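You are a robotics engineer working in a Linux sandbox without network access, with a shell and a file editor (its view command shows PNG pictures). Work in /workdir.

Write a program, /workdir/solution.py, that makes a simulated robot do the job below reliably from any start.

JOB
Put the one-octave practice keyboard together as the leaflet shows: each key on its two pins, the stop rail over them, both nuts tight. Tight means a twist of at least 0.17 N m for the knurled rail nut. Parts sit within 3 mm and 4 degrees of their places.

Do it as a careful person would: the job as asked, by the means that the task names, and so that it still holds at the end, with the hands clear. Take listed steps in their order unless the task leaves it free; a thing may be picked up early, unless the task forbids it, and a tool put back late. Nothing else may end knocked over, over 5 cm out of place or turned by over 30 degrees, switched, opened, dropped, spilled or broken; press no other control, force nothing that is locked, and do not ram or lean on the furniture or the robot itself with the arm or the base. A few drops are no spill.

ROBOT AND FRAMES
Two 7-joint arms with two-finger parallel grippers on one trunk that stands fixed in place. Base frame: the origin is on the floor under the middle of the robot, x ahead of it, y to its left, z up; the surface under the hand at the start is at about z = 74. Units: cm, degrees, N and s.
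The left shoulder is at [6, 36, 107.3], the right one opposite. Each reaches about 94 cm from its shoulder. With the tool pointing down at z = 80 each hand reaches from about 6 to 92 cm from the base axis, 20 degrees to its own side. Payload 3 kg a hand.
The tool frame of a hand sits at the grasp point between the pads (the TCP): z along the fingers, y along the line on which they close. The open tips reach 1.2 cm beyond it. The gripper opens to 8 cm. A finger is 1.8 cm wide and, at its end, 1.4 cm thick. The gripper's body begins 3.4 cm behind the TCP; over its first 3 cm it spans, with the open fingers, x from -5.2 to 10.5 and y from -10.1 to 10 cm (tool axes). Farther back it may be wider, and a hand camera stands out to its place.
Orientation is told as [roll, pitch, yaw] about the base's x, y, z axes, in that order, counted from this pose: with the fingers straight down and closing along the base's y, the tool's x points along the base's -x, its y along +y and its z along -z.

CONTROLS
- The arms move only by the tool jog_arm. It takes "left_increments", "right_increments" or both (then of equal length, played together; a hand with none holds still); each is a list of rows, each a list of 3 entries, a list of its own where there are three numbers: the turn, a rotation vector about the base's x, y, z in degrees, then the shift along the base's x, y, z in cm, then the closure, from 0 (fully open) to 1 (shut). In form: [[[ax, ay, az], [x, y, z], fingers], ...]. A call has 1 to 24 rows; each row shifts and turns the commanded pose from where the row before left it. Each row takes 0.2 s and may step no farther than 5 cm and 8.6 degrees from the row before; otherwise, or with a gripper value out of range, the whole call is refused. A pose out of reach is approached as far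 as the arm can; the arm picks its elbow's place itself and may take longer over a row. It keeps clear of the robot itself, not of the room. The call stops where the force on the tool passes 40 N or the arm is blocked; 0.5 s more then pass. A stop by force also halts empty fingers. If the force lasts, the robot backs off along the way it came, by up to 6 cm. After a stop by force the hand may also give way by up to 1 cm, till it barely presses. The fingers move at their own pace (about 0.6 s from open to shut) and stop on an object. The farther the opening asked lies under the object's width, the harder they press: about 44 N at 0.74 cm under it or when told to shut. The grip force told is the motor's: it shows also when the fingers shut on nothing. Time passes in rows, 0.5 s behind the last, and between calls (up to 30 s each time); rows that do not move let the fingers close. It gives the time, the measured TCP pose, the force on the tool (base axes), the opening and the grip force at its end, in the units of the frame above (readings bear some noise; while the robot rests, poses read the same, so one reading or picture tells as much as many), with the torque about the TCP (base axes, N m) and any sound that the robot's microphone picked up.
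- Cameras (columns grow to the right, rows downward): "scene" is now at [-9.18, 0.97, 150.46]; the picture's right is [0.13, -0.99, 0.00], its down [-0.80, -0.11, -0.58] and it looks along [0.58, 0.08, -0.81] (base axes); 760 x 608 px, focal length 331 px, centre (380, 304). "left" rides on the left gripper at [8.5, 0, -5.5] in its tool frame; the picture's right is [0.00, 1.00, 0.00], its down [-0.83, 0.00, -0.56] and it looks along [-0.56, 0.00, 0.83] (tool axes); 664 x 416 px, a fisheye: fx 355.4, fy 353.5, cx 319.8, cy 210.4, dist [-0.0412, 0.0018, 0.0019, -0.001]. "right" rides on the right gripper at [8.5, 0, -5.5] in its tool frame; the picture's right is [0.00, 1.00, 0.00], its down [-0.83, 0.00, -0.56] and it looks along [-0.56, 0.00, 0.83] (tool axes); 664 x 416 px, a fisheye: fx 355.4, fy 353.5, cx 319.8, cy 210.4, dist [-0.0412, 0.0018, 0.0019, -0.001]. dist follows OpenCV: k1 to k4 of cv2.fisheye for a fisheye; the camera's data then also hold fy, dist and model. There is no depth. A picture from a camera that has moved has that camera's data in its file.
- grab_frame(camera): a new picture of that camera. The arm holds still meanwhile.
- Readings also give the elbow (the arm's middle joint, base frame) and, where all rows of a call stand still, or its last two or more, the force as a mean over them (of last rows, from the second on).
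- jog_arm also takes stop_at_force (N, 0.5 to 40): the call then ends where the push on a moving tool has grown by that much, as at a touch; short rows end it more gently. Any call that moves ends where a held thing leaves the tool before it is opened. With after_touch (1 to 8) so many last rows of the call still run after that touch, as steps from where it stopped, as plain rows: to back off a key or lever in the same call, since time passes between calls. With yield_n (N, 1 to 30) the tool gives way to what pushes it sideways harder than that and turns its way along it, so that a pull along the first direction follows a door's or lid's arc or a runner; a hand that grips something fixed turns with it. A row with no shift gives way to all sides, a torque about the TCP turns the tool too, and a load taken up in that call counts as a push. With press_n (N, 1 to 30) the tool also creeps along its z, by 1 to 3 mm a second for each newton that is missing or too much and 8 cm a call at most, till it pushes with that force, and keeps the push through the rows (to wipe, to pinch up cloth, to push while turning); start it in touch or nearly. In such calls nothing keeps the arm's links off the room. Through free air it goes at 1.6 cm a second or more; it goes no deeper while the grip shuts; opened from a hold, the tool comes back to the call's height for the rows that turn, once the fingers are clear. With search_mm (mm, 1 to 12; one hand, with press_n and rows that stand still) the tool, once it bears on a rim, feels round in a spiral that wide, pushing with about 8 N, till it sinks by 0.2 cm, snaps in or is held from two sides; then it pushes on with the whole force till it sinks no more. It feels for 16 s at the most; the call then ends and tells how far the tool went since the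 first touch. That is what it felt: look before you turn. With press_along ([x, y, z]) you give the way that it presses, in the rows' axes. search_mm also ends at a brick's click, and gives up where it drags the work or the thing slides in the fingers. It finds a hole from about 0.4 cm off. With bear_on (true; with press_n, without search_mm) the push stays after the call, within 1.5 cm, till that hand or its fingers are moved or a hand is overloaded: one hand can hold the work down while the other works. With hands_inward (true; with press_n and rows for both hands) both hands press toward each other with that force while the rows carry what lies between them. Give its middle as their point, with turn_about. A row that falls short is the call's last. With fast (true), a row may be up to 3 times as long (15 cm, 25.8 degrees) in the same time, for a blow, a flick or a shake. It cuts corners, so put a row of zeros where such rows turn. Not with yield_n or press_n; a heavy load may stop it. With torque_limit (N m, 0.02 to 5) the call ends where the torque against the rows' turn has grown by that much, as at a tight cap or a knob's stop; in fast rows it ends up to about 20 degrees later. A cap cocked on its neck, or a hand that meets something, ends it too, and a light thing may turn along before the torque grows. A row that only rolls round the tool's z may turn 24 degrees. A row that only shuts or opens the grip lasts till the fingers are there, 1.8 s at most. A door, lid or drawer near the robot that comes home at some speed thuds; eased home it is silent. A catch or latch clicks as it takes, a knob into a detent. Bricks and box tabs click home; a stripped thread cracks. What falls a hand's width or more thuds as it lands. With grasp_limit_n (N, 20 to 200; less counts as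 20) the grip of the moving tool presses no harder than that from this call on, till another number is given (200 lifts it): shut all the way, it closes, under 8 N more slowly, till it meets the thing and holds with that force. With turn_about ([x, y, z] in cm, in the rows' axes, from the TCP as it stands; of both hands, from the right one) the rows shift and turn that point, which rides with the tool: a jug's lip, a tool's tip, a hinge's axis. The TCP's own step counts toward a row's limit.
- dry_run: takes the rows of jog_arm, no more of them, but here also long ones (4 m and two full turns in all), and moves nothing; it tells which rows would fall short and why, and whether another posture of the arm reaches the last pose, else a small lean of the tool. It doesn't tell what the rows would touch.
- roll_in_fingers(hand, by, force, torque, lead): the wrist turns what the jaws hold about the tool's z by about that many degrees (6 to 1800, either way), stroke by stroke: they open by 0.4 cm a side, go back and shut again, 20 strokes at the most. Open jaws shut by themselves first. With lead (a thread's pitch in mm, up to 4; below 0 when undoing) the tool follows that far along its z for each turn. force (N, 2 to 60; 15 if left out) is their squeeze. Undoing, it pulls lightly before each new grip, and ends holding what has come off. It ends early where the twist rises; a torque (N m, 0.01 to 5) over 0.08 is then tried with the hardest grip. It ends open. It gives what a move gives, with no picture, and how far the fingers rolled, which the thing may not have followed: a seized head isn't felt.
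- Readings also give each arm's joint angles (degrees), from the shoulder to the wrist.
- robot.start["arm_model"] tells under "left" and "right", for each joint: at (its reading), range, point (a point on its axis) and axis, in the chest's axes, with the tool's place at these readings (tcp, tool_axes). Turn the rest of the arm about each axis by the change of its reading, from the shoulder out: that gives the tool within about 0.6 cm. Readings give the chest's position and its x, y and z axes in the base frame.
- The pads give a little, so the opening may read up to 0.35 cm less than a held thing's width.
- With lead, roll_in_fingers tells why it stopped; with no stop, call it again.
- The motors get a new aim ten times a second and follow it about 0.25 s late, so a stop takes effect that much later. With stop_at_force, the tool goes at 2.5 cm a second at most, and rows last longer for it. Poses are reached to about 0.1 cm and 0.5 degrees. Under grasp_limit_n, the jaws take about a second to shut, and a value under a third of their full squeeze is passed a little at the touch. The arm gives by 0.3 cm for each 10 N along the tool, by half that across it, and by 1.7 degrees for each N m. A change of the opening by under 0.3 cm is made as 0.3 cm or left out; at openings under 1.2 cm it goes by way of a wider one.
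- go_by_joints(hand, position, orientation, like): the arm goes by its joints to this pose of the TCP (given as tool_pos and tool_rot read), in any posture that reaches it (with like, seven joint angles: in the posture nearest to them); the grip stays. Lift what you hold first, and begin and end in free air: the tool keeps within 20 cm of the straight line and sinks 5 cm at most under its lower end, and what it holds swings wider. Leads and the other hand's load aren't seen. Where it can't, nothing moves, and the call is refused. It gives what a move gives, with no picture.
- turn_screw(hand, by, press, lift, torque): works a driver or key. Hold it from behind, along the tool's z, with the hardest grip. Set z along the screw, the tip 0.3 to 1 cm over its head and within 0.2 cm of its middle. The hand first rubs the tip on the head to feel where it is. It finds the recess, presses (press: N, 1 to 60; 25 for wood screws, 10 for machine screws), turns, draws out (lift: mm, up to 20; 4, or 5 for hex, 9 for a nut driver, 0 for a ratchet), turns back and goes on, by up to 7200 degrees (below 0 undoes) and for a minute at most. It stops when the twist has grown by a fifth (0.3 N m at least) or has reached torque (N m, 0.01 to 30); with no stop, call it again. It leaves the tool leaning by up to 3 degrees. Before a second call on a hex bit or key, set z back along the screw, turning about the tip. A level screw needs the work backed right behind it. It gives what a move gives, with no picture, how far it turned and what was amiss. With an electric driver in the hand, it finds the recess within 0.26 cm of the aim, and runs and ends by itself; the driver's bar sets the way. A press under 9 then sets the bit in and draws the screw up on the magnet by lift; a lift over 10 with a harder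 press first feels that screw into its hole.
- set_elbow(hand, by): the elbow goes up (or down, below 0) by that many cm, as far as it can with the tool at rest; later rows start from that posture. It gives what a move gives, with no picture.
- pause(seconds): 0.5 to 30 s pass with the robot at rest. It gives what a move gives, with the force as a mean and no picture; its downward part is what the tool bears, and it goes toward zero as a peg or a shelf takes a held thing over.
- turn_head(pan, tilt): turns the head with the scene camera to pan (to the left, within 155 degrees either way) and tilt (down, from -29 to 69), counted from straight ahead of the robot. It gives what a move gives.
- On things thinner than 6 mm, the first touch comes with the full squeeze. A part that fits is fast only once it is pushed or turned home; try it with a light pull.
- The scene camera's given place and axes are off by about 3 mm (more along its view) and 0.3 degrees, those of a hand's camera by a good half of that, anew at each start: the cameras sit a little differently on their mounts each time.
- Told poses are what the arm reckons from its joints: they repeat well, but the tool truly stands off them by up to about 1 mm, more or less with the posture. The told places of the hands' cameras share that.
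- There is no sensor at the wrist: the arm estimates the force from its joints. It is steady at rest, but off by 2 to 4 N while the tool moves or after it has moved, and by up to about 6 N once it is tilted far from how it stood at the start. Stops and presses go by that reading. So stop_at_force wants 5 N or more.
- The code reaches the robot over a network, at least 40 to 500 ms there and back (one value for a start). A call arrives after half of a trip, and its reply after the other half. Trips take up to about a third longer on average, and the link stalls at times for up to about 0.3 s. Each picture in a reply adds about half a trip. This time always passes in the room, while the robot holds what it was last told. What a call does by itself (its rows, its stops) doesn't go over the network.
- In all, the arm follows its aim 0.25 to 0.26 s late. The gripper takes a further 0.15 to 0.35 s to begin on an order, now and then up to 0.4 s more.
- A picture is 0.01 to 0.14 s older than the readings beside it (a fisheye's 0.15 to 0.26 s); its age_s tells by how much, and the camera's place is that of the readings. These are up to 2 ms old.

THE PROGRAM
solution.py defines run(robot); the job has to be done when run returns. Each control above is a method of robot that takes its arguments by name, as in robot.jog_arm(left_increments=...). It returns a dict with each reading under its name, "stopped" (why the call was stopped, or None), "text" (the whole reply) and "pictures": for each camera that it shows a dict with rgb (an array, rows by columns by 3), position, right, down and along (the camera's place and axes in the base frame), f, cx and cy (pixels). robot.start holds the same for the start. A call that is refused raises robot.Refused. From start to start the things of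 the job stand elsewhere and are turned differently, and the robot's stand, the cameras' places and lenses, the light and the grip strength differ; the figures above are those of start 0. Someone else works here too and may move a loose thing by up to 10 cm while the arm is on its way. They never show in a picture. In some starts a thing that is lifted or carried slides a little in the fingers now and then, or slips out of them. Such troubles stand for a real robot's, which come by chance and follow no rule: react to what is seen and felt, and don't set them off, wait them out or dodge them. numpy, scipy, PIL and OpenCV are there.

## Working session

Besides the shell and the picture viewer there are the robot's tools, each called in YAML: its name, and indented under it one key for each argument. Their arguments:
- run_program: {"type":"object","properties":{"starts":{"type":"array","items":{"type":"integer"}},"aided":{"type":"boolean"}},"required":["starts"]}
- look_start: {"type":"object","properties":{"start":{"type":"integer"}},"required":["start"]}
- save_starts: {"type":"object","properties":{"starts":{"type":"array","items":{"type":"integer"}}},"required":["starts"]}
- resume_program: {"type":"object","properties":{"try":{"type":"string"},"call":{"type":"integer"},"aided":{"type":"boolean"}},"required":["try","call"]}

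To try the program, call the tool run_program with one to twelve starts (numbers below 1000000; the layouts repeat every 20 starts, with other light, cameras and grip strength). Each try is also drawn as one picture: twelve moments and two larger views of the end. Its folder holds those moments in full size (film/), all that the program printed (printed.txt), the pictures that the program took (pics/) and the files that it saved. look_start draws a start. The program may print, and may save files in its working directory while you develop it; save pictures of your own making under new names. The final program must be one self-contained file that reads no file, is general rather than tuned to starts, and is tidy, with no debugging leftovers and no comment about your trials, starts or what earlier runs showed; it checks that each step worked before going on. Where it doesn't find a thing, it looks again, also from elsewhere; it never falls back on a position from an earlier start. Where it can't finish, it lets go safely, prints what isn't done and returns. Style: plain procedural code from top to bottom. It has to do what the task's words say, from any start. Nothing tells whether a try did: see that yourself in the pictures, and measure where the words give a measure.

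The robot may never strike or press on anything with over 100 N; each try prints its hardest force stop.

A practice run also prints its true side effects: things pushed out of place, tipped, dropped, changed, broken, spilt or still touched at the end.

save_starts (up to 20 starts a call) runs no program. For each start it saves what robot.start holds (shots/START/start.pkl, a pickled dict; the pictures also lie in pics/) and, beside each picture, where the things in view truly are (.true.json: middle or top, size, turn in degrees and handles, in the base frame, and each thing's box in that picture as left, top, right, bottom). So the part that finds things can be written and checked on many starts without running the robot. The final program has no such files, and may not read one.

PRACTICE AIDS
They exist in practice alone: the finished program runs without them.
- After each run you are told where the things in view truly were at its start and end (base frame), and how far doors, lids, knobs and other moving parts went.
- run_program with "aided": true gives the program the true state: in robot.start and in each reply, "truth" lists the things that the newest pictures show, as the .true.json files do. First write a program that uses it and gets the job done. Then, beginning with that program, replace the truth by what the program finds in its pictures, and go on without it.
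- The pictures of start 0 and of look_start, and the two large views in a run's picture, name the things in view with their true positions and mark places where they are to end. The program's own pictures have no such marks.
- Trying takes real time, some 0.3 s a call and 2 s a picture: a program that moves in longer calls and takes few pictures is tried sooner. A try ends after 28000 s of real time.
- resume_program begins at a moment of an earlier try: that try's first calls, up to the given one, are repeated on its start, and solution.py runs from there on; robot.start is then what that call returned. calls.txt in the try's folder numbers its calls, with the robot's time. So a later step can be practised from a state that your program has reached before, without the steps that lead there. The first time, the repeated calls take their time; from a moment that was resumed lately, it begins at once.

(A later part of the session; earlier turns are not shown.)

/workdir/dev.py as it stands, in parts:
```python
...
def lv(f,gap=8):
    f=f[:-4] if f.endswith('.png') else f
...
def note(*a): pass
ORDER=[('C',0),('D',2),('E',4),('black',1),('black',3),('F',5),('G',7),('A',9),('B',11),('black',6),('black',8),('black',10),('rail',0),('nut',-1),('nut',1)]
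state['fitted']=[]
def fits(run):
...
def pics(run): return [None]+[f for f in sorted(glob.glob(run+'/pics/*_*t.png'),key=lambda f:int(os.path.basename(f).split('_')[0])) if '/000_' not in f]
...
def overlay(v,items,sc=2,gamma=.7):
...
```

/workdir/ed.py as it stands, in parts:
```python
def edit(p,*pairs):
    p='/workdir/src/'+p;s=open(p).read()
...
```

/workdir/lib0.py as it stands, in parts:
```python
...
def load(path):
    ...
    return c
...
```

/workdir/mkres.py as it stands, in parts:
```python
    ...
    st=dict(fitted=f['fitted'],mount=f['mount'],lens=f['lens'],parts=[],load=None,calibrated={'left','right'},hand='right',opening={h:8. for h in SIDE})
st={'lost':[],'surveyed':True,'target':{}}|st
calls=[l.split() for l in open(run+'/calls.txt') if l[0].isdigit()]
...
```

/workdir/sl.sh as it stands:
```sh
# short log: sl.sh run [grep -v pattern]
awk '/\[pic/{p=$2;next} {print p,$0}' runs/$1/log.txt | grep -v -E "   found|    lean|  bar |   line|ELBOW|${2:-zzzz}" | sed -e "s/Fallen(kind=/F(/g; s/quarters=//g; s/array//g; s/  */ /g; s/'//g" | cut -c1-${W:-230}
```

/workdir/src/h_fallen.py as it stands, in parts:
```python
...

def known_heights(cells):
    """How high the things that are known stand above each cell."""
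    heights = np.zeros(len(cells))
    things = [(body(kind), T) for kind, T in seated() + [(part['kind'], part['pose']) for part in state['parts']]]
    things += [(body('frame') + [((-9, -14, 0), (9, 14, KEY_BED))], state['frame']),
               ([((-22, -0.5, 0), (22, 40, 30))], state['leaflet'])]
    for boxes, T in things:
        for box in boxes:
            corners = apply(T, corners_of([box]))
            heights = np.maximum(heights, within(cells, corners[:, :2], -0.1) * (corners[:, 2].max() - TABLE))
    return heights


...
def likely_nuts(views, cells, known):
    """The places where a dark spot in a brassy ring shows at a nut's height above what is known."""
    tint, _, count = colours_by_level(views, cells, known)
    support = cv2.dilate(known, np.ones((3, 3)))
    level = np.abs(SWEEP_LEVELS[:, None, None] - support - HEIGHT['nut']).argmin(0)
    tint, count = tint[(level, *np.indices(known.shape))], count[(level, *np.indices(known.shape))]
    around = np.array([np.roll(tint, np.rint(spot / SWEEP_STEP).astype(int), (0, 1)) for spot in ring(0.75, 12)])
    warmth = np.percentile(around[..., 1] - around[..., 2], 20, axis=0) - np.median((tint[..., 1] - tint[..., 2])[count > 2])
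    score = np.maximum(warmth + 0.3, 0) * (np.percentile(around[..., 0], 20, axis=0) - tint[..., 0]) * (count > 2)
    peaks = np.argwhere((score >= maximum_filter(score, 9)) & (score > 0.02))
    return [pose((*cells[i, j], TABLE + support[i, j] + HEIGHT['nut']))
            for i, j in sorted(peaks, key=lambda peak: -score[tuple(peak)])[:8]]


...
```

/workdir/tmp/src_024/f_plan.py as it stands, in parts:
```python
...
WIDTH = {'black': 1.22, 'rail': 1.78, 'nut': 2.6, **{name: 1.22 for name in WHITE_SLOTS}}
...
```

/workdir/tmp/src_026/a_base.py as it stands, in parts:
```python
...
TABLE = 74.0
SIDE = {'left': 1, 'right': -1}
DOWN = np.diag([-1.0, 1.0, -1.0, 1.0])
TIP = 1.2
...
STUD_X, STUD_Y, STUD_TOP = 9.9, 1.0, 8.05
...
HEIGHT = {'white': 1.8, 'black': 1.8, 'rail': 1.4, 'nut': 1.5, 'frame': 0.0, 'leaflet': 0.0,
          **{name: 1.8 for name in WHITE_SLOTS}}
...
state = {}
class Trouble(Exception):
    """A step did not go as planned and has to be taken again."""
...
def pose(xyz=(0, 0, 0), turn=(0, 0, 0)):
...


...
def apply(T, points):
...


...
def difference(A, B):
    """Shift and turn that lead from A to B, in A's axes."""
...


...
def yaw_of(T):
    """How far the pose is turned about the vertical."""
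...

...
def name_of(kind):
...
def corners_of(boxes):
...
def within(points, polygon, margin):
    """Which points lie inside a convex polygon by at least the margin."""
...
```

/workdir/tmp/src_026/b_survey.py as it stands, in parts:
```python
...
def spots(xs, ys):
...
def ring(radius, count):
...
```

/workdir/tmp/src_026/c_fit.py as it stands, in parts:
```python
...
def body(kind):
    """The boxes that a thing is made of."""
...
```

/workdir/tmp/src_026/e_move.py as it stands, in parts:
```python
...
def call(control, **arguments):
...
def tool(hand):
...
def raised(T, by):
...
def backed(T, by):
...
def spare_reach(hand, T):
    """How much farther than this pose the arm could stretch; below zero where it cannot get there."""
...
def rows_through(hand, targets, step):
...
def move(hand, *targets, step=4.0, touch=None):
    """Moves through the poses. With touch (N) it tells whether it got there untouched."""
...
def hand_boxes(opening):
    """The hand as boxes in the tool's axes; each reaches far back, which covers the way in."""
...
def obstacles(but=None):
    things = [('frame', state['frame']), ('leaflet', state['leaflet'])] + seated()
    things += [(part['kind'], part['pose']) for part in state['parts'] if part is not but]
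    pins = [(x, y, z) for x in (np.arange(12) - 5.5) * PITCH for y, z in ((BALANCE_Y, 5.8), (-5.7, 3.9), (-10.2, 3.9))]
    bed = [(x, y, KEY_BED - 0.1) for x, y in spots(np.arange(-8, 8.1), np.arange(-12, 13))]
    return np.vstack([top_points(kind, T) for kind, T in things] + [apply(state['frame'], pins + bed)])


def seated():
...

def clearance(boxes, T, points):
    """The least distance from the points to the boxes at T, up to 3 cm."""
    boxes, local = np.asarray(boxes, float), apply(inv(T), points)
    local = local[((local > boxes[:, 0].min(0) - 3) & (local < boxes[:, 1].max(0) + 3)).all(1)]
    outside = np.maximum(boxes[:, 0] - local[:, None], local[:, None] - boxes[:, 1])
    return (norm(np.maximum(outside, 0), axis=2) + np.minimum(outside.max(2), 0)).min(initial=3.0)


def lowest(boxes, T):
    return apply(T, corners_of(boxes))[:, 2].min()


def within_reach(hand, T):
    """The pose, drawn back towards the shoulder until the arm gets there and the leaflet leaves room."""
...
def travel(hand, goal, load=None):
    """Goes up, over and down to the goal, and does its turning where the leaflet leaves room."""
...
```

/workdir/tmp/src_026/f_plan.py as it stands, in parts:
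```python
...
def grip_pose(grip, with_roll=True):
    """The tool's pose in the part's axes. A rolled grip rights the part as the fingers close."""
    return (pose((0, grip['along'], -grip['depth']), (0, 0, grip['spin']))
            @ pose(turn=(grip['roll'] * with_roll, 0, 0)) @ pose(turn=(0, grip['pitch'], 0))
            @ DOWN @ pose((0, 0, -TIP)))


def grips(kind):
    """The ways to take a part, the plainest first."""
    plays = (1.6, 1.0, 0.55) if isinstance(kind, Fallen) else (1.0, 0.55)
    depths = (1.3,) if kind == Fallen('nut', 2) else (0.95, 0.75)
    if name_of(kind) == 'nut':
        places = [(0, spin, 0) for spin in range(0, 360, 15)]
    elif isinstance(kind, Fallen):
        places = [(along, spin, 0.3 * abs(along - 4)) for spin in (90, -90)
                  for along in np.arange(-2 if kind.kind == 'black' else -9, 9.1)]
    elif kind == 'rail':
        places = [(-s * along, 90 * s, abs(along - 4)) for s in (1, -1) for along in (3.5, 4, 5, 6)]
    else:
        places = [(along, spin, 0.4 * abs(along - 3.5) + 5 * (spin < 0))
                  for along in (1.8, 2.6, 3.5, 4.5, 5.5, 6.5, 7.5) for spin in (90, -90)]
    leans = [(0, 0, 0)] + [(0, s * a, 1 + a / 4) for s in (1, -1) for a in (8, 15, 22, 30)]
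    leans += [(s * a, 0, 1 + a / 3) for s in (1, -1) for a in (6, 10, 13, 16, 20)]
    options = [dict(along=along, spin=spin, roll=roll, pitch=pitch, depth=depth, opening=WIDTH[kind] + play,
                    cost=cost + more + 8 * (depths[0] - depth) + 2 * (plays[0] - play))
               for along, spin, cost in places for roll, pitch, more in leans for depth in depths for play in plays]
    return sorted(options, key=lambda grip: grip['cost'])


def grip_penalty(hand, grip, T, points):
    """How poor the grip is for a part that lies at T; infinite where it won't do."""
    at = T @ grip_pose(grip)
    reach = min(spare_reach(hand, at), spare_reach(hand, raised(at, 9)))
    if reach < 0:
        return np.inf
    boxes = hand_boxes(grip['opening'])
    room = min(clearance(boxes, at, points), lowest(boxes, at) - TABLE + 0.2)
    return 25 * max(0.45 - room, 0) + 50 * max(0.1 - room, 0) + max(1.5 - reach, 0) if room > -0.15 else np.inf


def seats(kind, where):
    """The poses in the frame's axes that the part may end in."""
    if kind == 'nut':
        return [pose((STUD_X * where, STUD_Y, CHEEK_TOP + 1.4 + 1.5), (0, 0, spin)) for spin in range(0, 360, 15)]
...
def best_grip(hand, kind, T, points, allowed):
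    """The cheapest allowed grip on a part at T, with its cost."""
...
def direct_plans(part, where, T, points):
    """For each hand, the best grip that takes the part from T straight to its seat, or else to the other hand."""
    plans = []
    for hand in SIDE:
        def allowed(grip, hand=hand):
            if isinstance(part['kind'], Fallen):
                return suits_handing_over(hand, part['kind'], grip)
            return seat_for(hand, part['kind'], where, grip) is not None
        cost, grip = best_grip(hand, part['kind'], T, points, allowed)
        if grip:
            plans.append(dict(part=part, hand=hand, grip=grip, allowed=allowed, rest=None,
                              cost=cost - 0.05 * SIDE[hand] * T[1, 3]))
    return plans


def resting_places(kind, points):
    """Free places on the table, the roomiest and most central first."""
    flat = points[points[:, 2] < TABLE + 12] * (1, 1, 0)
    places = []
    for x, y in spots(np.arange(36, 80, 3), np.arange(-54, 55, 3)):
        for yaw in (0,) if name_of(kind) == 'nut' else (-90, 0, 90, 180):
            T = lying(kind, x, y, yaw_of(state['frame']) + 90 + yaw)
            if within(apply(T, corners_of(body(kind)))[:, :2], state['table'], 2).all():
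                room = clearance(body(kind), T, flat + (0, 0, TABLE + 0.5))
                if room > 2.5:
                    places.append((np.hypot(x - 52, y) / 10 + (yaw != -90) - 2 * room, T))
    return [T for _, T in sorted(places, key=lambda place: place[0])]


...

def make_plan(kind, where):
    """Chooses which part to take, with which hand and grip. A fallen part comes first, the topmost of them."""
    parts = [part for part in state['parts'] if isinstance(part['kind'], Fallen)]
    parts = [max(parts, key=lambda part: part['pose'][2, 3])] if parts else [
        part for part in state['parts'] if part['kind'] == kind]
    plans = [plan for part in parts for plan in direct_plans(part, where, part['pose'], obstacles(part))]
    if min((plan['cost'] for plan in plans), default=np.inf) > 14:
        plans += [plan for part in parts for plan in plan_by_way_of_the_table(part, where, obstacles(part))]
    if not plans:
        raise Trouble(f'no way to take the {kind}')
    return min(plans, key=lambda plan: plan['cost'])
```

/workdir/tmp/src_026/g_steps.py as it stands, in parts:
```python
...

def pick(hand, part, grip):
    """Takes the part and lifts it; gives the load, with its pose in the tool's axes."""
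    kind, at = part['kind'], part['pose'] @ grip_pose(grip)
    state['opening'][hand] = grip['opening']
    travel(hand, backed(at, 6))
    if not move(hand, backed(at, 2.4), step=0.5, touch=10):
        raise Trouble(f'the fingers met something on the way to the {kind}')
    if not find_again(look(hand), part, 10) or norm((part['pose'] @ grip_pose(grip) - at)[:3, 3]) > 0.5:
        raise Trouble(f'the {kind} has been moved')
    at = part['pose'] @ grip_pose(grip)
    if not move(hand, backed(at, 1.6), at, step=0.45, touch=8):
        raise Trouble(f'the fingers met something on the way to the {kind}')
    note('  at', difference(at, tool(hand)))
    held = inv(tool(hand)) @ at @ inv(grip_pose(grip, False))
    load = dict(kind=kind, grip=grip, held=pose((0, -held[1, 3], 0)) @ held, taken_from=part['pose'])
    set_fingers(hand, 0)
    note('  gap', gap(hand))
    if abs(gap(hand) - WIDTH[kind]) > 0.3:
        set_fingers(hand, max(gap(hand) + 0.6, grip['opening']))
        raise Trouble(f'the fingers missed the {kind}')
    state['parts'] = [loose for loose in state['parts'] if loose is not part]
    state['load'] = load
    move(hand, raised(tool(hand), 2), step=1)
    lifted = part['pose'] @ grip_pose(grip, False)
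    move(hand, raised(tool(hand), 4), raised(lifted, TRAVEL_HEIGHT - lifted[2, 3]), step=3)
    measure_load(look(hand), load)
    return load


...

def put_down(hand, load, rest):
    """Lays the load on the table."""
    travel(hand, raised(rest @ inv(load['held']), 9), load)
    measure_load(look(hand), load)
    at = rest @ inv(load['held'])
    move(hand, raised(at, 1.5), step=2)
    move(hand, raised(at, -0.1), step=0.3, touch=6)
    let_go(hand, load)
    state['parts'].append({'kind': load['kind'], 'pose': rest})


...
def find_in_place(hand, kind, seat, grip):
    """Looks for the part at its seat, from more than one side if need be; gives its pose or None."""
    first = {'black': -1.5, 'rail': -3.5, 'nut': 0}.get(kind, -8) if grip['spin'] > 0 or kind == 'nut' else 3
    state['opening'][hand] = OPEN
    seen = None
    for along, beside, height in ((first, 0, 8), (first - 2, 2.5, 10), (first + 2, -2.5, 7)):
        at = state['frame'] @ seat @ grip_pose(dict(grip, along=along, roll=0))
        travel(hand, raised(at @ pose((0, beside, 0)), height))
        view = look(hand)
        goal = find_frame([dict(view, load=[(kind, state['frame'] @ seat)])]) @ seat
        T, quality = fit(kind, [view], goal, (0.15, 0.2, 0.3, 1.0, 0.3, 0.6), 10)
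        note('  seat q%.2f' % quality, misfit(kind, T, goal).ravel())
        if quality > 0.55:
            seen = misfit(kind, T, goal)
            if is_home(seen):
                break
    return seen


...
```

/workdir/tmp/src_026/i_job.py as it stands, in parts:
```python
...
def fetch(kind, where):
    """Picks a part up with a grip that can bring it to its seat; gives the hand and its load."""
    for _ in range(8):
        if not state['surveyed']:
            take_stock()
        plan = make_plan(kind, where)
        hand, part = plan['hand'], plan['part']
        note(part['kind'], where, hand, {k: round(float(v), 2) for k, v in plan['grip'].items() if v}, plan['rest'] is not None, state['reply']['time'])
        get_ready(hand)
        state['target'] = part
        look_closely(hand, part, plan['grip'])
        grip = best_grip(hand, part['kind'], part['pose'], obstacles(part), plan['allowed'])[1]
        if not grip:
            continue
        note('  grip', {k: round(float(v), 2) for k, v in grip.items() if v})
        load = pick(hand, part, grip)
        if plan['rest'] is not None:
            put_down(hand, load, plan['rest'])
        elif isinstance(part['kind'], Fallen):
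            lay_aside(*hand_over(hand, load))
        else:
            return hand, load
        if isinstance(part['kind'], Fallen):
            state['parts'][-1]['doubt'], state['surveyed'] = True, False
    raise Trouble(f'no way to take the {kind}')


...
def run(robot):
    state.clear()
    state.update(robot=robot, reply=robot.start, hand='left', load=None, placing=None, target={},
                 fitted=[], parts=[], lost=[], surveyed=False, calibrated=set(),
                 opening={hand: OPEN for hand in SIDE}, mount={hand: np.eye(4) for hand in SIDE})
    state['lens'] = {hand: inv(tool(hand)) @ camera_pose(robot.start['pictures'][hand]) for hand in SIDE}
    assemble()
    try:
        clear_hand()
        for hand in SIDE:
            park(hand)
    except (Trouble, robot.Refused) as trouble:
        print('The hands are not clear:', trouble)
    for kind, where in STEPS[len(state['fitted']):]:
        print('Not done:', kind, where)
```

View /workdir/tmp/m.png

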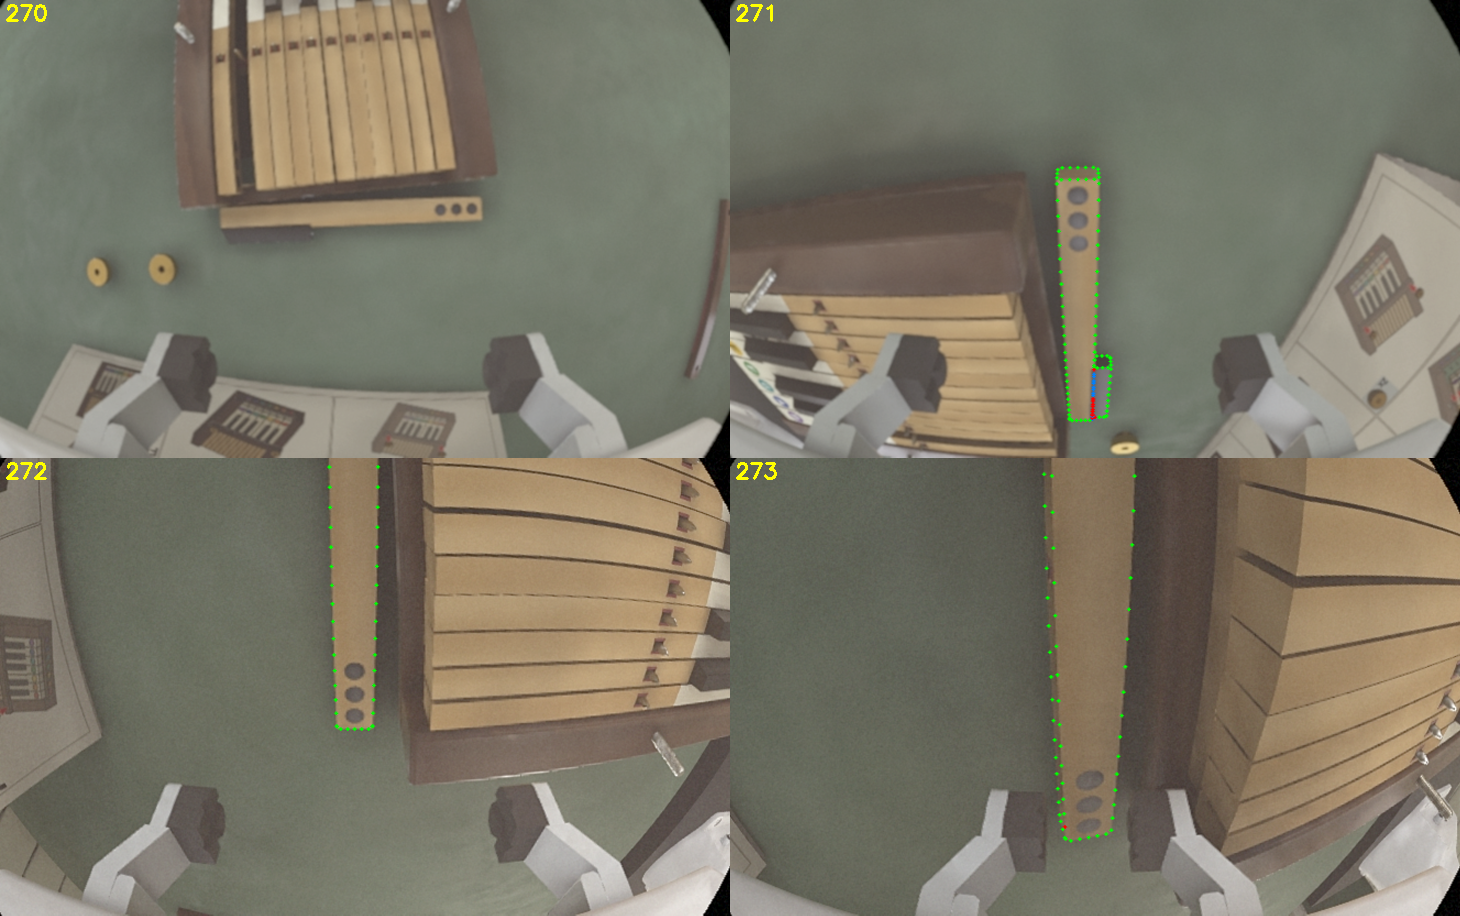

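```bash
cd /workdir && W=190 bash sl.sh 026_start44 'held q0\.[0-4]|along \[|frame q|seat q| at | gap|held q|survey|roll None|nut q' | awk '/nut -1/{f=1} f' | sed -e 's/stopped in row/row/; s/; the commanded.*//' | head -60
```

```text
110] nut -1 right {spin: 30.0, pitch: -15.0, depth: 0.95, opening: 3.6, cost: 4.75} True 561.3
111] grip {spin: 30.0, pitch: -15.0, depth: 0.95, opening: 3.6, cost: 4.75}
114] nut -1 left {spin: 45.0, depth: 0.95, opening: 3.6} False 623.5
115] grip {spin: 45.0, depth: 0.95, opening: 3.6}
119] STOP row 5 (left hand): the force on the tool changed by as much as was asked
120] in [ 0.02 -0. 0.75] [0.6, -0.2, -0.7]
122] STOP row 6 (left hand): the force on the tool changed by as much as was asked
123] in [-0.02 0.08 0.06] [0.5, -1.0, 0.7]
129] TROUBLE no way to take the nut 872.8
137] frame wide q0.91 [ 0.16 0.14 0.03 -0. 0.01 0.26]
137] STOCK [(nut, ([80., 7.]))] 928.5
137] nut 1 left {spin: 180.0, roll: 13.0, depth: 0.95, opening: 3.6, cost: 5.33} True 928.5
138] grip {spin: 180.0, roll: 13.0, depth: 0.95, opening: 3.6, cost: 5.33}
139] STOP row 7 (left hand): the force on the tool changed by as much as was asked
139] TROUBLE the fingers met something on the way to the nut 971.1
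147] frame wide q1.00 [ 0.11 0.15 0.05 -0. 0.01 0.21]
154] lies [(F(nut, 2), 0.5), (F(nut, 0), 0.42), (F(nut, 2), 0.4), (F(nut, 2), 0.39)]
161] lies [(F(nut, 2), 0.6), (F(nut, 0), 0.37), (F(nut, 2), 0.36), (F(nut, 2), 0.35)]
161] lie F(nut, 2) [62.57 23.67 83.03] 0 [-0.02 0.03 1. ]
161] STOCK [(F(nut, 2), ([63., 24.]))] 1040.8
161] F(nut, 2) 1 left {spin: 300.0, depth: 1.3, opening: 4.2} False 1040.8
162] close F(nut, 2) q0.62 [-0. 0.1 -0.02 -0. -0.33 -0. ]
162] grip {spin: 300.0, depth: 1.3, opening: 4.2}
163] close F(nut, 2) q0.50 [ 0.02 0.01 -0.01 -0.01 -0.04 -0. ]
163] STOP row 4 (left hand): the held thing left the tool
163] TROUBLE the left arm was stopped: row 4 (left hand): the held thing left the tool
171] frame wide q0.98 [ 0.02 0.65 0.03 0. 0.01 -0.42]
178] lies [(F(nut, 2), 0.55), (F(nut, 2), 0.4), (F(nut, 2), 0.39), (F(nut, 2), 0.37)]
178] lie F(nut, 2) [61.18 25.2 83.08] 0 [-0.03 0.03 1. ]
178] STOCK [(F(nut, 2), ([61., 25.]))] 1104.5
178] F(nut, 2) 1 left {spin: 300.0, depth: 1.3, opening: 4.2} False 1104.5
179] close F(nut, 2) q0.53 [-0.03 0.17 -0.04 0. -0.11 0. ]
179] grip {spin: 315.0, depth: 1.3, opening: 4.2}
180] close F(nut, 2) q0.53 [ 0. 0.03 -0.02 -0.01 -0.35 -0. ]
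181] STOP row 3 (left hand): the held thing left the tool
181] TROUBLE the left arm was stopped: row 3 (left hand): the held thing left the tool
189] frame wide q1.00 [ 0.03 0.07 0.03 0. 0.01 -1.93]
196] lies [(F(nut, 2), 0.59), (F(nut, 2), 0.35), (F(nut, 0), 0.33), (F(nut, 0), 0.32)]
196] lie F(nut, 2) [58.88 23.8 83.04] 0 [-0.05 0.04 1. ]
196] STOCK [(F(nut, 2), ([59., 24.]))] 1170.7
196] F(nut, 2) 1 left {spin: 315.0, depth: 1.3, opening: 4.2} False 1170.7
197] close F(nut, 2) q0.59 [-0.01 0.13 -0.02 0.01 -0.19 0. ]
197] grip {spin: 315.0, depth: 1.3, opening: 4.2}
198] close F(nut, 2) q0.53 [ 0. 0.02 -0.01 -0. -0.3 -0. ]
198] STOP row 4 (left hand): the held thing left the tool
198] TROUBLE the left arm was stopped: row 4 (left hand): the held thing left the tool
206] frame wide q1.00 [ 0.39 0.19 0.03 0.01 0.02 -0.15]
213] lies [(F(nut, 2), 0.41), (F(nut, 2), 0.36), (F(nut, 2), 0.35), (F(nut, 0), 0.34)]
220] lies [(F(nut, 2), 0.31), (F(nut, 0), 0.3), (F(nut, 2), 0.27), (F(nut, 0), 0.24)]
227] lies [(F(nut, 2), 0.24), (F(nut, 0), 0.21), (F(nut, 0), 0.17), (F(nut, 0), 0.15)]
227] STOCK [(nut, ([80., 7.]))] 1266.6
227] nut 1 left {spin: 210.0, pitch: 8.0, depth: 0.75, opening: 3.6, cost: 4.6} True 1266.6
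228] grip {spin: 210.0, pitch: 8.0, depth: 0.75, opening: 3.6, cost: 4.6}
231] nut 1 right {spin: 90.0, depth: 0.95, opening: 3.6} False 1310.0
232] grip {spin: 90.0, depth: 0.95, opening: 3.6}
236] STOP row 6 (right hand): the force on the tool changed by as much as was asked
237] in [ 0.06 -0.06 0.13] [0.6, 0.6, 0.2]
```

```bash
cd /workdir && grep -A4 SHORT runs/026_start59/log.txt | cut -c1-420 | head -8; grep -B8 SHORT runs/026_start59/log.txt | grep -E "lean|ELBOW|JOINTS|left|right" | grep -v SHORT | cut -c1-200 | head -12; for s in 45 47; do echo == $s; W=170 bash sl.sh 026_start$s 'held q0\.[0-4]|along \[|frame q|seat q| gap|held q|survey|roll None|nut q|STOCK' | grep -B5 "TROUBLE the fingers" | sed -e 's/stopped in row/row/; s/; the commanded.*//'; done
```

```text
SHORT [(array([ 69.31, -15.3 ,  87.35]), 0, -141, np.float64(-2.4))] time: 92.4
left_tool_pos: [68.2, -15.29, 87.32]
left_tool_rot: [0.0, -0.4, 179.6]
left_wrist_force: [-0.4, -0.3, -0.9]
left_torque: [0.06, 0.02, -0.21]
--
SHORT [(array([ 69.31, -15.3 ,  87.35]), 0, -141, np.float64(-2.4))] time: 93.3
left_tool_pos: [68.27, -15.16, 87.43]
    lean 3 left [32.4, 48.6, 16.0, 75.2, -10.0, 61.2, -132.0] -137 [ 58.21 -15.2   87.62]
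right_gripper_force: 0.0
right_joint angles: [-11.5, -13.9, -16.8, 138.1, -5.0, 55.7, -24.7]
right_elbow: [5.6, -38.4, 139.9]
left joints allow a turn about the tool's z of: [70.0, -260.0]
TROUBLE the left arm fell short 92.4
    lean -0 left [36.3, 76.3, 12.8, 24.5, -12.4, 80.1, -138.8] -141 [ 68.2  -15.29  87.32]
right_gripper_force: 0.1
right_joint angles: [-11.5, -13.9, -16.8, 138.1, -5.0, 55.7, -24.7]
right_elbow: [5.6, -38.4, 139.9]
left joints allow a turn about the tool's z of: [70.0, -260.0]
TROUBLE the left arm fell short 93.3
== 45
98] black 8 right {along: 3.5, spin: 90.0, roll: 10.0, depth: 0.95, opening: 1.77, cost: 5.23} False 441.7
99] close black q1.00 [-0.03 -0.05 -0. -0. 0. 0.06]
99] grip {along: 3.5, spin: 90.0, roll: 10.0, depth: 0.95, opening: 1.77, cost: 5.23}
100] close black q1.00 [-0. -0.05 -0.01 -0.01 0. -0.01]
100] STOP row 6 (right hand): the force on the tool changed by as much as was asked
100] TROUBLE the fingers met something on the way to the black 450.0
--
108] black 8 right {along: 3.5, spin: 90.0, roll: 10.0, depth: 0.95, opening: 1.77, cost: 5.23} False 477.2
109] close black q0.79 [-0.06 -0.1 -0.01 -0.01 0. 0.16]
109] grip {along: 2.6, spin: 90.0, roll: 10.0, depth: 0.95, opening: 1.77, cost: 5.59}
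110] close black q0.97 [ 0.07 -0.02 -0. -0. 0. -0.14]
110] STOP row 7 (right hand): the force on the tool changed by as much as was asked
110] TROUBLE the fingers met something on the way to the black 490.4
== 47
33] close E q1.00 [-0.15 0.2 -0. -0. 0. -0.07]
33] close rail q1.00 [ 0.12 0.19 -0.02 0.01 0. -0.1 ]
33] grip {along: 4.5, spin: 90.0, roll: -16.0, depth: 0.95, opening: 1.77, cost: 7.63}
34] close E q1.00 [-0.02 -0. 0.01 -0.01 -0. 0.04]
34] STOP row 6 (left hand): the force on the tool changed by as much as was asked
34] TROUBLE the fingers met something on the way to the E 156.2
```

```bash
cd /workdir && ls runs/026_start45; grep -E "^[0-9]+ +(449|450|489|490)\." runs/026_start45/calls.txt | cut -c1-300; W=150 bash sl.sh 026_start59 'held q|along \[|survey|roll None|nut q|STOCK|SHORT|_|allow' | sed -n '6,32p' | cut -c1-150
```

```text
arounds.pkl
calls.txt
film
film.png
fits.pkl
log.txt
pics
printed.txt
solution.py
states.pkl
324 450.0 s jog_arm
349 490.4 s jog_arm
14] grip {along: 3.5, spin: 90.0, depth: 0.95, opening: 2.22}
15] close C q1.00 [ 0.02 -0.01 0.01 -0.01 0. 0.05]
15] at [-0.04 0.03 -0.02 -0. 0.1 0.24]
15] gap 1.16
17] frame q0.78 [ 0.01 -0.02 0.03 0.01 -0. -0.11]
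18] frame q0.80 [ 0. 0.02 0.03 0.01 0. -0.03]
19] in [-0.01 0.02 0.01 -0.05 0.02 -0.04] [1.4, -1.1, 0.6]
19] left hand out of reach, approached as far as the arm can: row 3 (row 3: the arm is stretched; short by 1.1 cm and 0.0 degrees)
19] chest position: [0.01, -0.01, 107.3]
19] chest axes: [[1.0, 0.0001, 0.0], [-0.0001, 1.0, 0.0001], [0.0, -0.0001, 1.0]]
19] TROUBLE the left arm fell short 92.4
19] left hand out of reach, approached as far as the arm can: row 1 (row 1: the arm is stretched; short by 1.0 cm and 0.0 degrees)
19] chest position: [0.01, -0.01, 107.3]
19] chest axes: [[1.0, 0.0, 0.0], [0.0, 1.0, 0.0], [0.0, 0.0, 1.0]]
19] TROUBLE the left arm fell short 93.3
19] left hand out of reach, approached as far as the arm can: row 1 (row 1: the arm is stretched; short by 1.0 cm and 0.0 degrees)
19] chest position: [0.01, -0.01, 107.3]
19] chest axes: [[1.0, 0.0, 0.0], [0.0, 1.0, 0.0], [0.0, 0.0, 1.0]]
19] TROUBLE the left arm fell short 94.1
20] frame q0.97 [ 0.04 -0. -0.01 0.01 -0.01 0.12]
20] seat q0.79 [ 0.03 -0.03 0.05 -0.05 -0.03 0.05]
21] frame q0.97 [-0.02 -0.01 0.01 0.01 -0. -0. ]
21] seat q0.75 [ 0.03 -0.05 0.03 -0.05 -0.05 0.06]
29] frame q0.90 [-0.02 -0.46 -0.08 0. -0.01 -0.41]
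29] frame wide q0.87 [-0.01 -0.5 -0.11 0. -0.01 -0.44]
29] D 2 right {along: 3.5, spin: 90.0, depth: 0.95, opening: 2.22} False 123.3
34] mount right [ 0.26 0.04 0.29 0.08 0.02 -0.26 -0.01 0.08 -0.09] 0.8980392156862745
```

```bash
cd /workdir && python - <<'E'
from dev import *
ims=[]
for run,n in (('026_start45',100),('026_start45',110),('026_start47',34),('026_start44',139)):
    v=lv(pics('runs/'+run)[n]);im=overlay(v,[],1.0);cv2.putText(im,run[-2:]+' '+str(n),(5,20),0,.7,(0,255,255),2);ims.append(im)
cv2.imwrite('tmp/m.png',np.vstack([np.hstack(ims[:2]),np.hstack(ims[2:])]))
E
```

```text
(no output)
```

View /workdir/tmp/m.png

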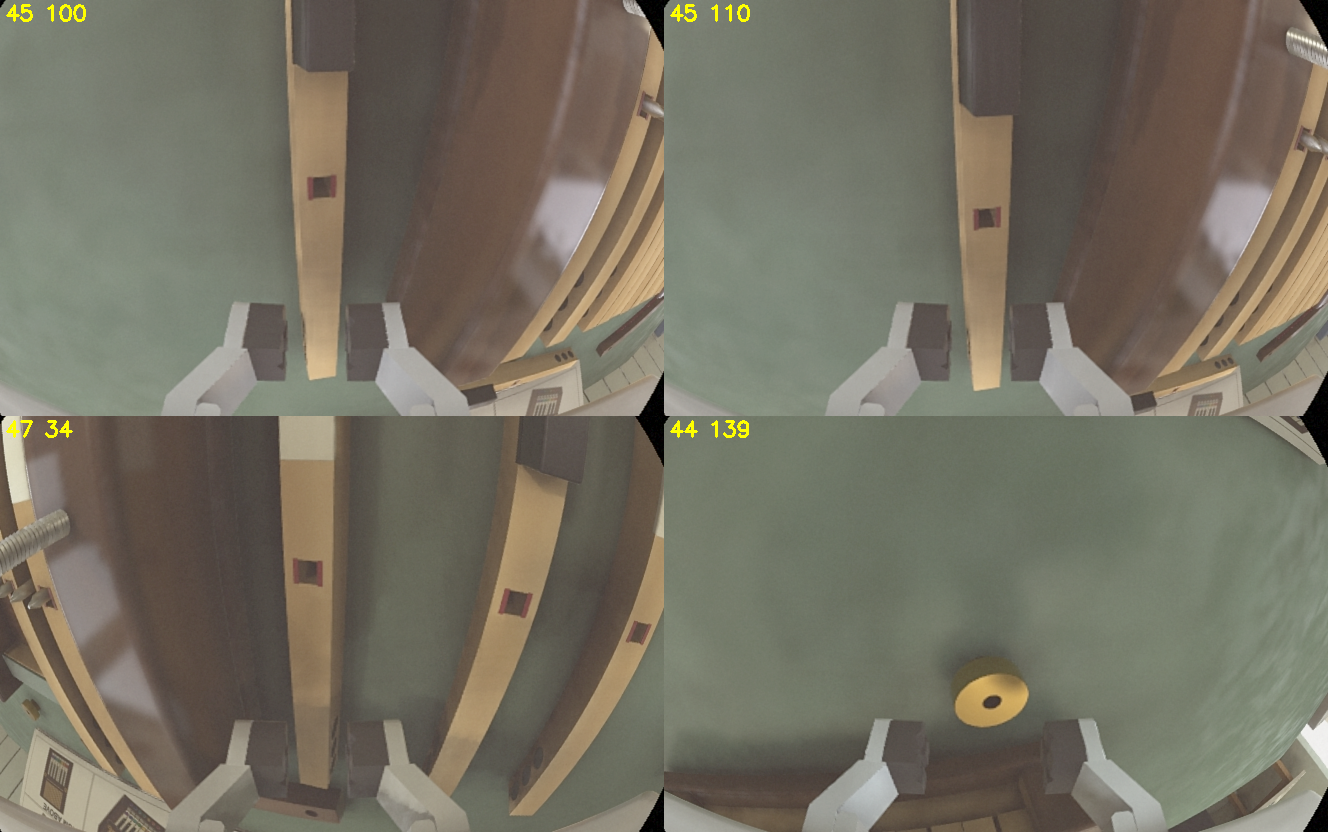

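```bash
cd /workdir && cat > st.py <<'E'
from dev import *
def states(run):
    S=[]
    with open('runs/'+run+'/states.pkl','rb') as f:
        while True:
            try:S.append(pickle.load(f))
            except EOFError:return S
def use(run,t):
    s=min(states(run),key=lambda s:abs(s['time']-t));state.update(s);return s
def g(grip): return {k:round(float(v),2) for k,v in grip.items() if v}
E
python - <<'E'
from st import *
for t in (872,928.5,1266):
    use('026_start44',t);part=state['parts'][0];P=obstacles(part)
    print(t,part['pose'][:3,3],'leaflet',state['leaflet'][:3,3],round(yaw_of(state['leaflet'])),'frame',state['frame'][:3,3])
    for hand in SIDE:
        L=[]
        for grip in grips('nut'):
            p=grip_penalty(hand,grip,part['pose'],P)
            if p<np.inf:
                at=part['pose']@grip_pose(grip);b=hand_boxes(grip['opening'])
                L.append((p+grip['cost'],g(grip),round(clearance(b,at,P),2),round(lowest(b,at)-TABLE,2),round(spare_reach(hand,at),1)))
        for l in sorted(L,key=lambda l:l[0])[:4]: print('  ',hand,l)
    R=resting_places('nut',P);print(len(R),[r[:2,3] for r in R[:4]])
E
```

```text
872 [80.2   6.82 75.5 ] leaflet [91.67  9.   74.  ] -93 frame [61.73 13.85 74.  ]
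275 [array([51., -3.]), array([54., -3.]), array([48., -3.]), array([57., -3.])]
928.5 [80.14  6.8  75.5 ] leaflet [91.67 10.   74.  ] -94 frame [61.47 13.84 74.  ]
   left (np.float64(28.07093935316759), {'spin': 180.0, 'roll': 13.0, 'depth': 0.95, 'opening': 3.6, 'cost': 5.33}, np.float64(-0.07), np.float64(-0.18), np.float64(0.1))
   left (np.float64(28.970939353167587), {'spin': 180.0, 'roll': 13.0, 'depth': 0.95, 'opening': 3.15, 'cost': 6.23}, np.float64(-0.07), np.float64(-0.13), np.float64(0.1))
   left (np.float64(29.314414469226016), {'spin': 180.0, 'roll': 13.0, 'depth': 0.75, 'opening': 3.6, 'cost': 6.93}, np.float64(-0.06), np.float64(0.02), np.float64(0.1))
   left (np.float64(30.047356835045285), {'spin': 180.0, 'roll': 16.0, 'depth': 0.75, 'opening': 3.6, 'cost': 7.93}, np.float64(-0.06), np.float64(-0.14), np.float64(0.4))
275 [array([51., -3.]), array([54., -3.]), array([48., -3.]), array([57., -3.])]
1266 [80.12  6.83 75.5 ] leaflet [91.67 10.   74.  ] -93 frame [57.58 15.64 74.  ]
   left (np.float64(3.1146199370252248), {'spin': 165.0, 'pitch': 8.0, 'depth': 0.95, 'opening': 3.6, 'cost': 3.0}, np.float64(0.59), np.float64(0.42), np.float64(1.4))
   left (np.float64(3.1273659528060733), {'spin': 150.0, 'pitch': 8.0, 'depth': 0.95, 'opening': 3.6, 'cost': 3.0}, np.float64(0.49), np.float64(0.42), np.float64(1.4))
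   left (np.float64(3.2880141560589493), {'spin': 180.0, 'pitch': 8.0, 'depth': 0.95, 'opening': 3.6, 'cost': 3.0}, np.float64(0.97), np.float64(0.42), np.float64(1.2))
   left (np.float64(3.6377465120297785), {'spin': 195.0, 'pitch': 8.0, 'depth': 0.95, 'opening': 3.6, 'cost': 3.0}, np.float64(0.65), np.float64(0.42), np.float64(0.9))
290 [array([51., -3.]), array([54., -3.]), array([48., -3.]), array([57., -3.])]
```

```bash
cd /workdir && for s in 36 38; do echo == $s; W=170 bash sl.sh 026_start$s 'held q0\.[0-4]|along \[|frame q|seat q| gap|survey|roll None|nut q|STOP|close|frame wide| at ' | sed -e 's/stopped in row/row/; s/; the commanded.*//' | grep -B3 -A6 "held thing left" | grep -v " grip " | head -44; done
```

```text
== 36
66] in [-0.01 -0.01 0.03 -0.02 -0.01 -0.01] [-1.1, -0.1, 2.1]
67] A 9 left {along: 3.5, spin: 90.0, depth: 0.95, opening: 2.22} False 333.3
69] TROUBLE the left arm was stopped: row 4 (left hand): the held thing left the tool
84] lies [(F(A, 0), 0.65)]
84] lie F(A, 0) [43.16 27.46 75.71] -81 [0.01 0. 1. ]
84] STOCK [(B, ([ 42., -24.])), (black, ([ 42., -28.])), (black, ([ 42., -18.])), (black, ([42., 19.])), (rail, ([64., 45.])), (nut, ([ 60., -16.])), (nut, ([ 60., -23.])
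84] A 9 left {along: 3.5, spin: 90.0, depth: 0.95, opening: 2.22} False 400.6
87] held q1.00 [ 0.01 -0.06 0.05 0.02 1.07 0.13]
--
112] black 10 right {along: 4.5, spin: 90.0, depth: 0.75, opening: 2.22, cost: 2.0} False 545.1
115] held q0.97 [ 0.02 -0.03 0.06 -0.21 0.33 -0.01]
115] TROUBLE the right arm was stopped: row 6 (right hand): the held thing left the tool
143] lies [(F(black, 2), 0.79)]
143] lie F(black, 2) [43. -6.67 80.76] -85 [ 0.75 -0.08 0.66]
143] STOCK [(rail, ([64., 45.])), (nut, ([ 60., -16.])), (nut, ([ 60., -23.])), (F(black, 2), ([43., -7.]))] 661.9
143] F(black, 2) 10 right {along: -1.0, spin: 90.0, roll: 20.0, depth: 0.75, opening: 2.22, cost: 11.97} True 661.9
162] lies [(F(black, 2), 0.79)]
--
162] STOCK [(rail, ([64., 45.])), (nut, ([ 60., -16.])), (nut, ([ 60., -23.])), (F(black, 2), ([57., -0.]))] 774.5
162] F(black, 2) 10 left {along: 6.0, spin: -90.0, roll: -6.0, depth: 0.95, opening: 2.82, cost: 3.6} False 774.5
164] TROUBLE the left arm was stopped: row 3 (left hand): the held thing left the tool
189] lies [(F(black, 1), 0.8)]
189] lie F(black, 1) [55.06 0.27 75.19] 3 [-0.01 0.01 1. ]
189] STOCK [(rail, ([64., 45.])), (nut, ([ 60., -16.])), (nut, ([ 60., -23.])), (F(black, 1), ([55., 0.]))] 883.5
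189] F(black, 1) 10 left {along: 6.0, spin: -90.0, roll: -13.0, depth: 0.75, opening: 2.35, cost: 9.63} True 883.5
191] TROUBLE the fingers met something on the way to the F(black, 1) 930.4
== 38
38] in [-0.01 -0.02 0.07 0.07 -0.02 0.11] [1.2, -0.9, 3.0]
39] black 1 right {along: 3.5, spin: 90.0, depth: 0.95, opening: 2.22} False 179.1
41] TROUBLE the right arm was stopped: row 5 (right hand): the held thing left the tool
66] lies [(F(black, 1), 0.82)]
66] lie F(black, 1) [ 60.63 -52.73 75.12] -87 [0.03 0. 1. ]
66] STOCK [(G, ([ 45., -42.])), (A, ([50., 54.])), (B, ([ 51., -25.])), (F, ([54., 44.])), (black, ([45., 21.])), (black, ([ 48., -17.])), (black, ([49., 38.])), (black, 
66] F(black, 1) 1 right {along: 9.0, spin: -90.0, depth: 0.75, opening: 3.4, cost: 3.1} False 284.8
70] handed q1.00 [ 0.04 0.03 0.12 -0.56 0.01 -0.18]
--
197] in [ 0.12 -0.03 0.08] [-2.4, -1.9, 0.4]
203] nut 1 left {spin: 345.0, depth: 0.95, opening: 3.6} False 1160.5
205] TROUBLE the left arm was stopped: row 4 (left hand): the held thing left the tool
220] lies [(F(nut, 2), 0.87), (F(nut, 0), 0.77), (F(nut, 0), 0.25), (F(nut, 2), 0.18)]
220] lie F(nut, 2) [72.55 3.26 75.5 ] 0 [ 0. -0. 1.]
220] STOCK [(F(nut, 2), ([73., 3.]))] 1245.8
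220] F(nut, 2) 1 left {spin: 315.0, depth: 1.3, opening: 4.2} False 1245.8
224] handed q0.83 [ 0.06 -0.08 0.12 -0.25 0.3 0. ]
```

```bash
cd /workdir && python - <<'E'
from ed import edit
edit('e_move.py',
("spots(np.arange(-8, 8.1), np.arange(-12, 13))]","spots(np.arange(-8, 8.1), np.arange(-14, 14.1))]"),
("""def lowest(boxes, T):""","""def free_to_slide(kind, T, points):
    \"\"\"The room round a part that lies at T, up to 6 cm; none where it would leave the table.\"\"\"
    boxes, bottom = body(kind), lowest(body(kind), T)
    walls = points[(points[:, 2] > bottom + 0.4) & (points[:, 2] < TABLE + 12)] * (1, 1, 0) + (0, 0, bottom + 0.5)
    if not within(apply(T, corners_of(boxes))[:, :2], state['table'], 2).all():
        return -9.0
    return clearance(boxes, T, walls, 6.0)


def lowest(boxes, T):"""),
("""def clearance(boxes, T, points):
    \"\"\"The least distance from the points to the boxes at T, up to 3 cm.\"\"\"""","""def clearance(boxes, T, points, most=3.0):
    \"\"\"The least distance from the points to the boxes at T.\"\"\""""),
("local > boxes[:, 0].min(0) - 3) & (local < boxes[:, 1].max(0) + 3)","local > boxes[:, 0].min(0) - most) & (local < boxes[:, 1].max(0) + most)"),
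("min(initial=3.0)","min(initial=most)"))
edit('f_plan.py',
("""    return (pose((0, grip['along'], -grip['depth']), (0, 0, grip['spin']))
            @ pose(turn=(grip['roll'] * with_roll, 0, 0)) @ pose(turn=(0, grip['pitch'], 0))
            @ DOWN @ pose((0, 0, -TIP)))
""","""    return (pose((0, grip['along'], -grip['depth'] / 2), (0, 0, grip['spin']))
            @ pose(turn=(grip['roll'] * with_roll, 0, 0))
            @ pose((0, 0, -grip['depth'] / 2), (0, grip['pitch'], 0)) @ DOWN @ pose((0, 0, -TIP)))
"""),
("""    options = [dict(along=along, spin=spin, roll=roll, pitch=pitch, depth=depth, opening=WIDTH[kind] + play,
                    cost=""","""    leans += [(roll, pitch, 6) for roll in (-8, 8) for pitch in (-12, -5, 5, 12)]
    options = [dict(along=along, spin=spin, roll=roll, pitch=pitch, depth=depth,
                    opening=WIDTH[kind] + play + abs(roll) / 150,
                    cost="""),
("""    boxes = hand_boxes(grip['opening'])
    room = min(clearance(boxes, at, points), lowest(boxes, at) - TABLE + 0.2)
    return 25 * max(0.45 - room, 0) + 50 * max(0.1 - room, 0) + max(1.5 - reach, 0) if room > -0.15 else np.inf
""","""    boxes = hand_boxes(grip['opening'])
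    room, height = clearance(boxes, at, points), lowest(boxes, at) - TABLE
    if room < -0.15 or height < 0.05:
        return np.inf
    room = min(room, height + 0.2)
    blocked = sum(norm(difference(at, tried) / (1, 1, 1, 8, 8, 8)) < 2 for tried in state['blocked'])
    return 25 * max(0.45 - room, 0) + 50 * max(0.1 - room, 0) + max(1.5 - reach, 0) + 6 * blocked
"""),
("""    flat = points[points[:, 2] < TABLE + 12] * (1, 1, 0)
    places = []""","""    places = []"""),
("""            if within(apply(T, corners_of(body(kind)))[:, :2], state['table'], 2).all():
                room = clearance(body(kind), T, flat + (0, 0, TABLE + 0.5))
                if room > 2.5:
                    places.append((np.hypot(x - 52, y) / 10 + (yaw != -90) - 2 * room, T))
""","""            room = free_to_slide(kind, T, points)
            if room > 2.5:
                places.append((np.hypot(x - 52, y) / 10 + (yaw != -90) - room, T))
"""),
("""def make_plan(kind, where):""","""def plan_dragging(part, points):
    \"\"\"A way to drag a hemmed-in part under the shut fingers to where they can get round it.\"\"\"
    kind, T = part['kind'], part['pose']
    least = min(free_to_slide(kind, T, points), 0.5) - 0.2
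    sideways = 0 if name_of(kind) == 'nut' else 12 if HEIGHT[kind] > WIDTH[kind] else 2
    ways = sorted(itertools.product((3, 6, 10, 15), ring(1, 16).tolist()), key=lambda way: way[0] + sideways * abs(way[1][0]))
    presses = [dict(grip, depth=0, opening=0) for grip in grips(kind) if abs(grip['along']) < 4]
    for length, way in ways:
        shift = length * (T[:3, :2] @ way) * (1, 1, 0)
        path = [pose(shift * step / length) @ T for step in range(length + 1)]
        if min(free_to_slide(kind, P, points) for P in path) < least:
            continue
        if min(best_grip(hand, kind, path[-1], points, lambda grip: True)[0] for hand in SIDE) < 4:
            for grip, hand in itertools.product(presses, SIDE):
                if all(grip_penalty(hand, grip, P, points) < 3 for P in path[::2] + path[-1:]):
                    return [dict(part=part, hand=hand, grip=grip, shift=shift, cost=22 + length / 10)]
    return []


def make_plan(kind, where):"""),
("""    if not plans:
        raise Trouble(f'no way to take the {kind}')
    return min""","""    if min((plan['cost'] for plan in plans), default=np.inf) > 24:
        plans += [plan for part in parts for plan in plan_dragging(part, obstacles(part))]
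    if not plans:
        raise Trouble(f'no way to take the {kind}')
    return min"""))
edit('g_steps.py',
("""    if not move(hand, backed(at, 2.4), step=0.5, touch=10):
        raise Trouble(f'the fingers met something on the way to the {kind}')
    if not find_again""","""    approach(hand, kind, at, 2.4, 10)
    if not find_again"""),
("""    if not move(hand, backed(at, 1.6), at, step=0.45, touch=8):
        raise Trouble(f'the fingers met something on the way to the {kind}')
""","""    move(hand, backed(at, 2.0), touch=10)
    approach(hand, kind, at, 0, 8)
"""),
("""def pick(hand, part, grip):""","""def approach(hand, kind, at, short, force):
    \"\"\"Feels its way towards a grip. One that is blocked is shunned from then on.\"\"\"
    if not move(hand, backed(at, short), step=0.45, touch=force):
        note('  blocked', difference(at, tool(hand)), state['reply'][hand + '_wrist_force'])
        state['blocked'].append(at)
        raise Trouble(f'the fingers met something on the way to the {name_of(kind)}')


def pick(hand, part, grip):"""),
("""def put_down(hand, load, rest):""","""def drag(hand, part, grip, shift):
    \"\"\"Presses the shut fingers on the part and slides it over the table.\"\"\"
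    at = part['pose'] @ grip_pose(grip)
    state['opening'][hand] = 0
    travel(hand, backed(at, 6))
    move(hand, backed(at, 1.5), step=0.5, touch=10)
    move(hand, backed(at, -0.4), step=0.25, touch=5)
    rows = rows_through(hand, [pose(shift) @ tool(hand)], 0.7)
    call('jog_arm', press_n=6, press_along=[0, 0, -1], **{hand + '_increments': rows})
    note('  dragged', shift, difference(pose(shift) @ at, tool(hand)), state['reply'][hand + '_wrist_force'], state['reply']['stopped'])
    move(hand, raised(tool(hand), 6), step=2)
    part.update(pose=pose(shift) @ part['pose'], doubt=isinstance(part['kind'], Fallen))
    state['surveyed'] = False


def put_down(hand, load, rest):"""),
("travel(hand, raised(at @ pose((0, beside, 0)), height))","travel(hand, within_reach(hand, raised(at @ pose((0, beside, 0)), height)))"))
edit('h_fallen.py',
("""    peaks = np.argwhere((score >= maximum_filter(score, 9)) & (score > 0.02))
""","""    others = [(state['frame'] @ pose((x, STUD_Y, 0)), 1.4) for x in (-STUD_X, STUD_X)]
    others += [(T, 2.3) for kind, T in known_parts() if name_of(kind) == 'nut']
    for T, radius in others:
        score[norm(cells - T[:2, 3], axis=2) < radius] = 0
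    peaks = np.argwhere((score >= maximum_filter(score, 9)) & (score > 0.02))
"""),
("""def known_heights(cells):""","""def known_parts():
    return seated() + [(part['kind'], part['pose']) for part in state['parts']]


def known_heights(cells):"""),
("for kind, T in seated() + [(part['kind'], part['pose']) for part in state['parts']]]\n    things +=","for kind, T in known_parts()]\n    things +="))
edit('i_job.py',
("""        grip = best_grip(hand""","""        if 'shift' in plan:
            drag(hand, part, plan['grip'], plan['shift'])
            continue
        grip = best_grip(hand"""),
("plan['rest'] is not None, state['reply']['time'])","plan.get('rest') is not None, plan.get('shift'), state['reply']['time'])"),
("fitted=[], parts=[], lost=[],","fitted=[], parts=[], lost=[], blocked=[],"))
E
sed -i "s/^state\['fitted'\]=\[\]/state['fitted']=[];state['blocked']=[]/" dev.py; sed -i "s/st={'lost':\[\],/st={'blocked':[],'lost':[],/" mkres.py
python - <<'E'
from st import *
def show(p): print('   ',p['part']['kind'],p['hand'],g(p['grip']),'cost %.1f'%p['cost'],'rest',None if p.get('rest') is None else p['rest'][:2,3],'shift',p.get('shift'))
for run,t,k,w in (('026_start44',872,'nut',1),('026_start44',928.5,'nut',1),('026_start36',883,'black',10),('026_start36',661,'black',10),('026_start45',441,'black',8),('026_start47',150,'E',4)):
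    use(run,t);t0=time.time()
    try: show(make_plan(k,w))
    except Trouble as e: print(e)
    print(run,t,'%.1fs'%(time.time()-t0))
E
```

```text
Still running in the background as job /tmp/bash_jobs.1000/7c178e6ca694 (pid 7994).
```

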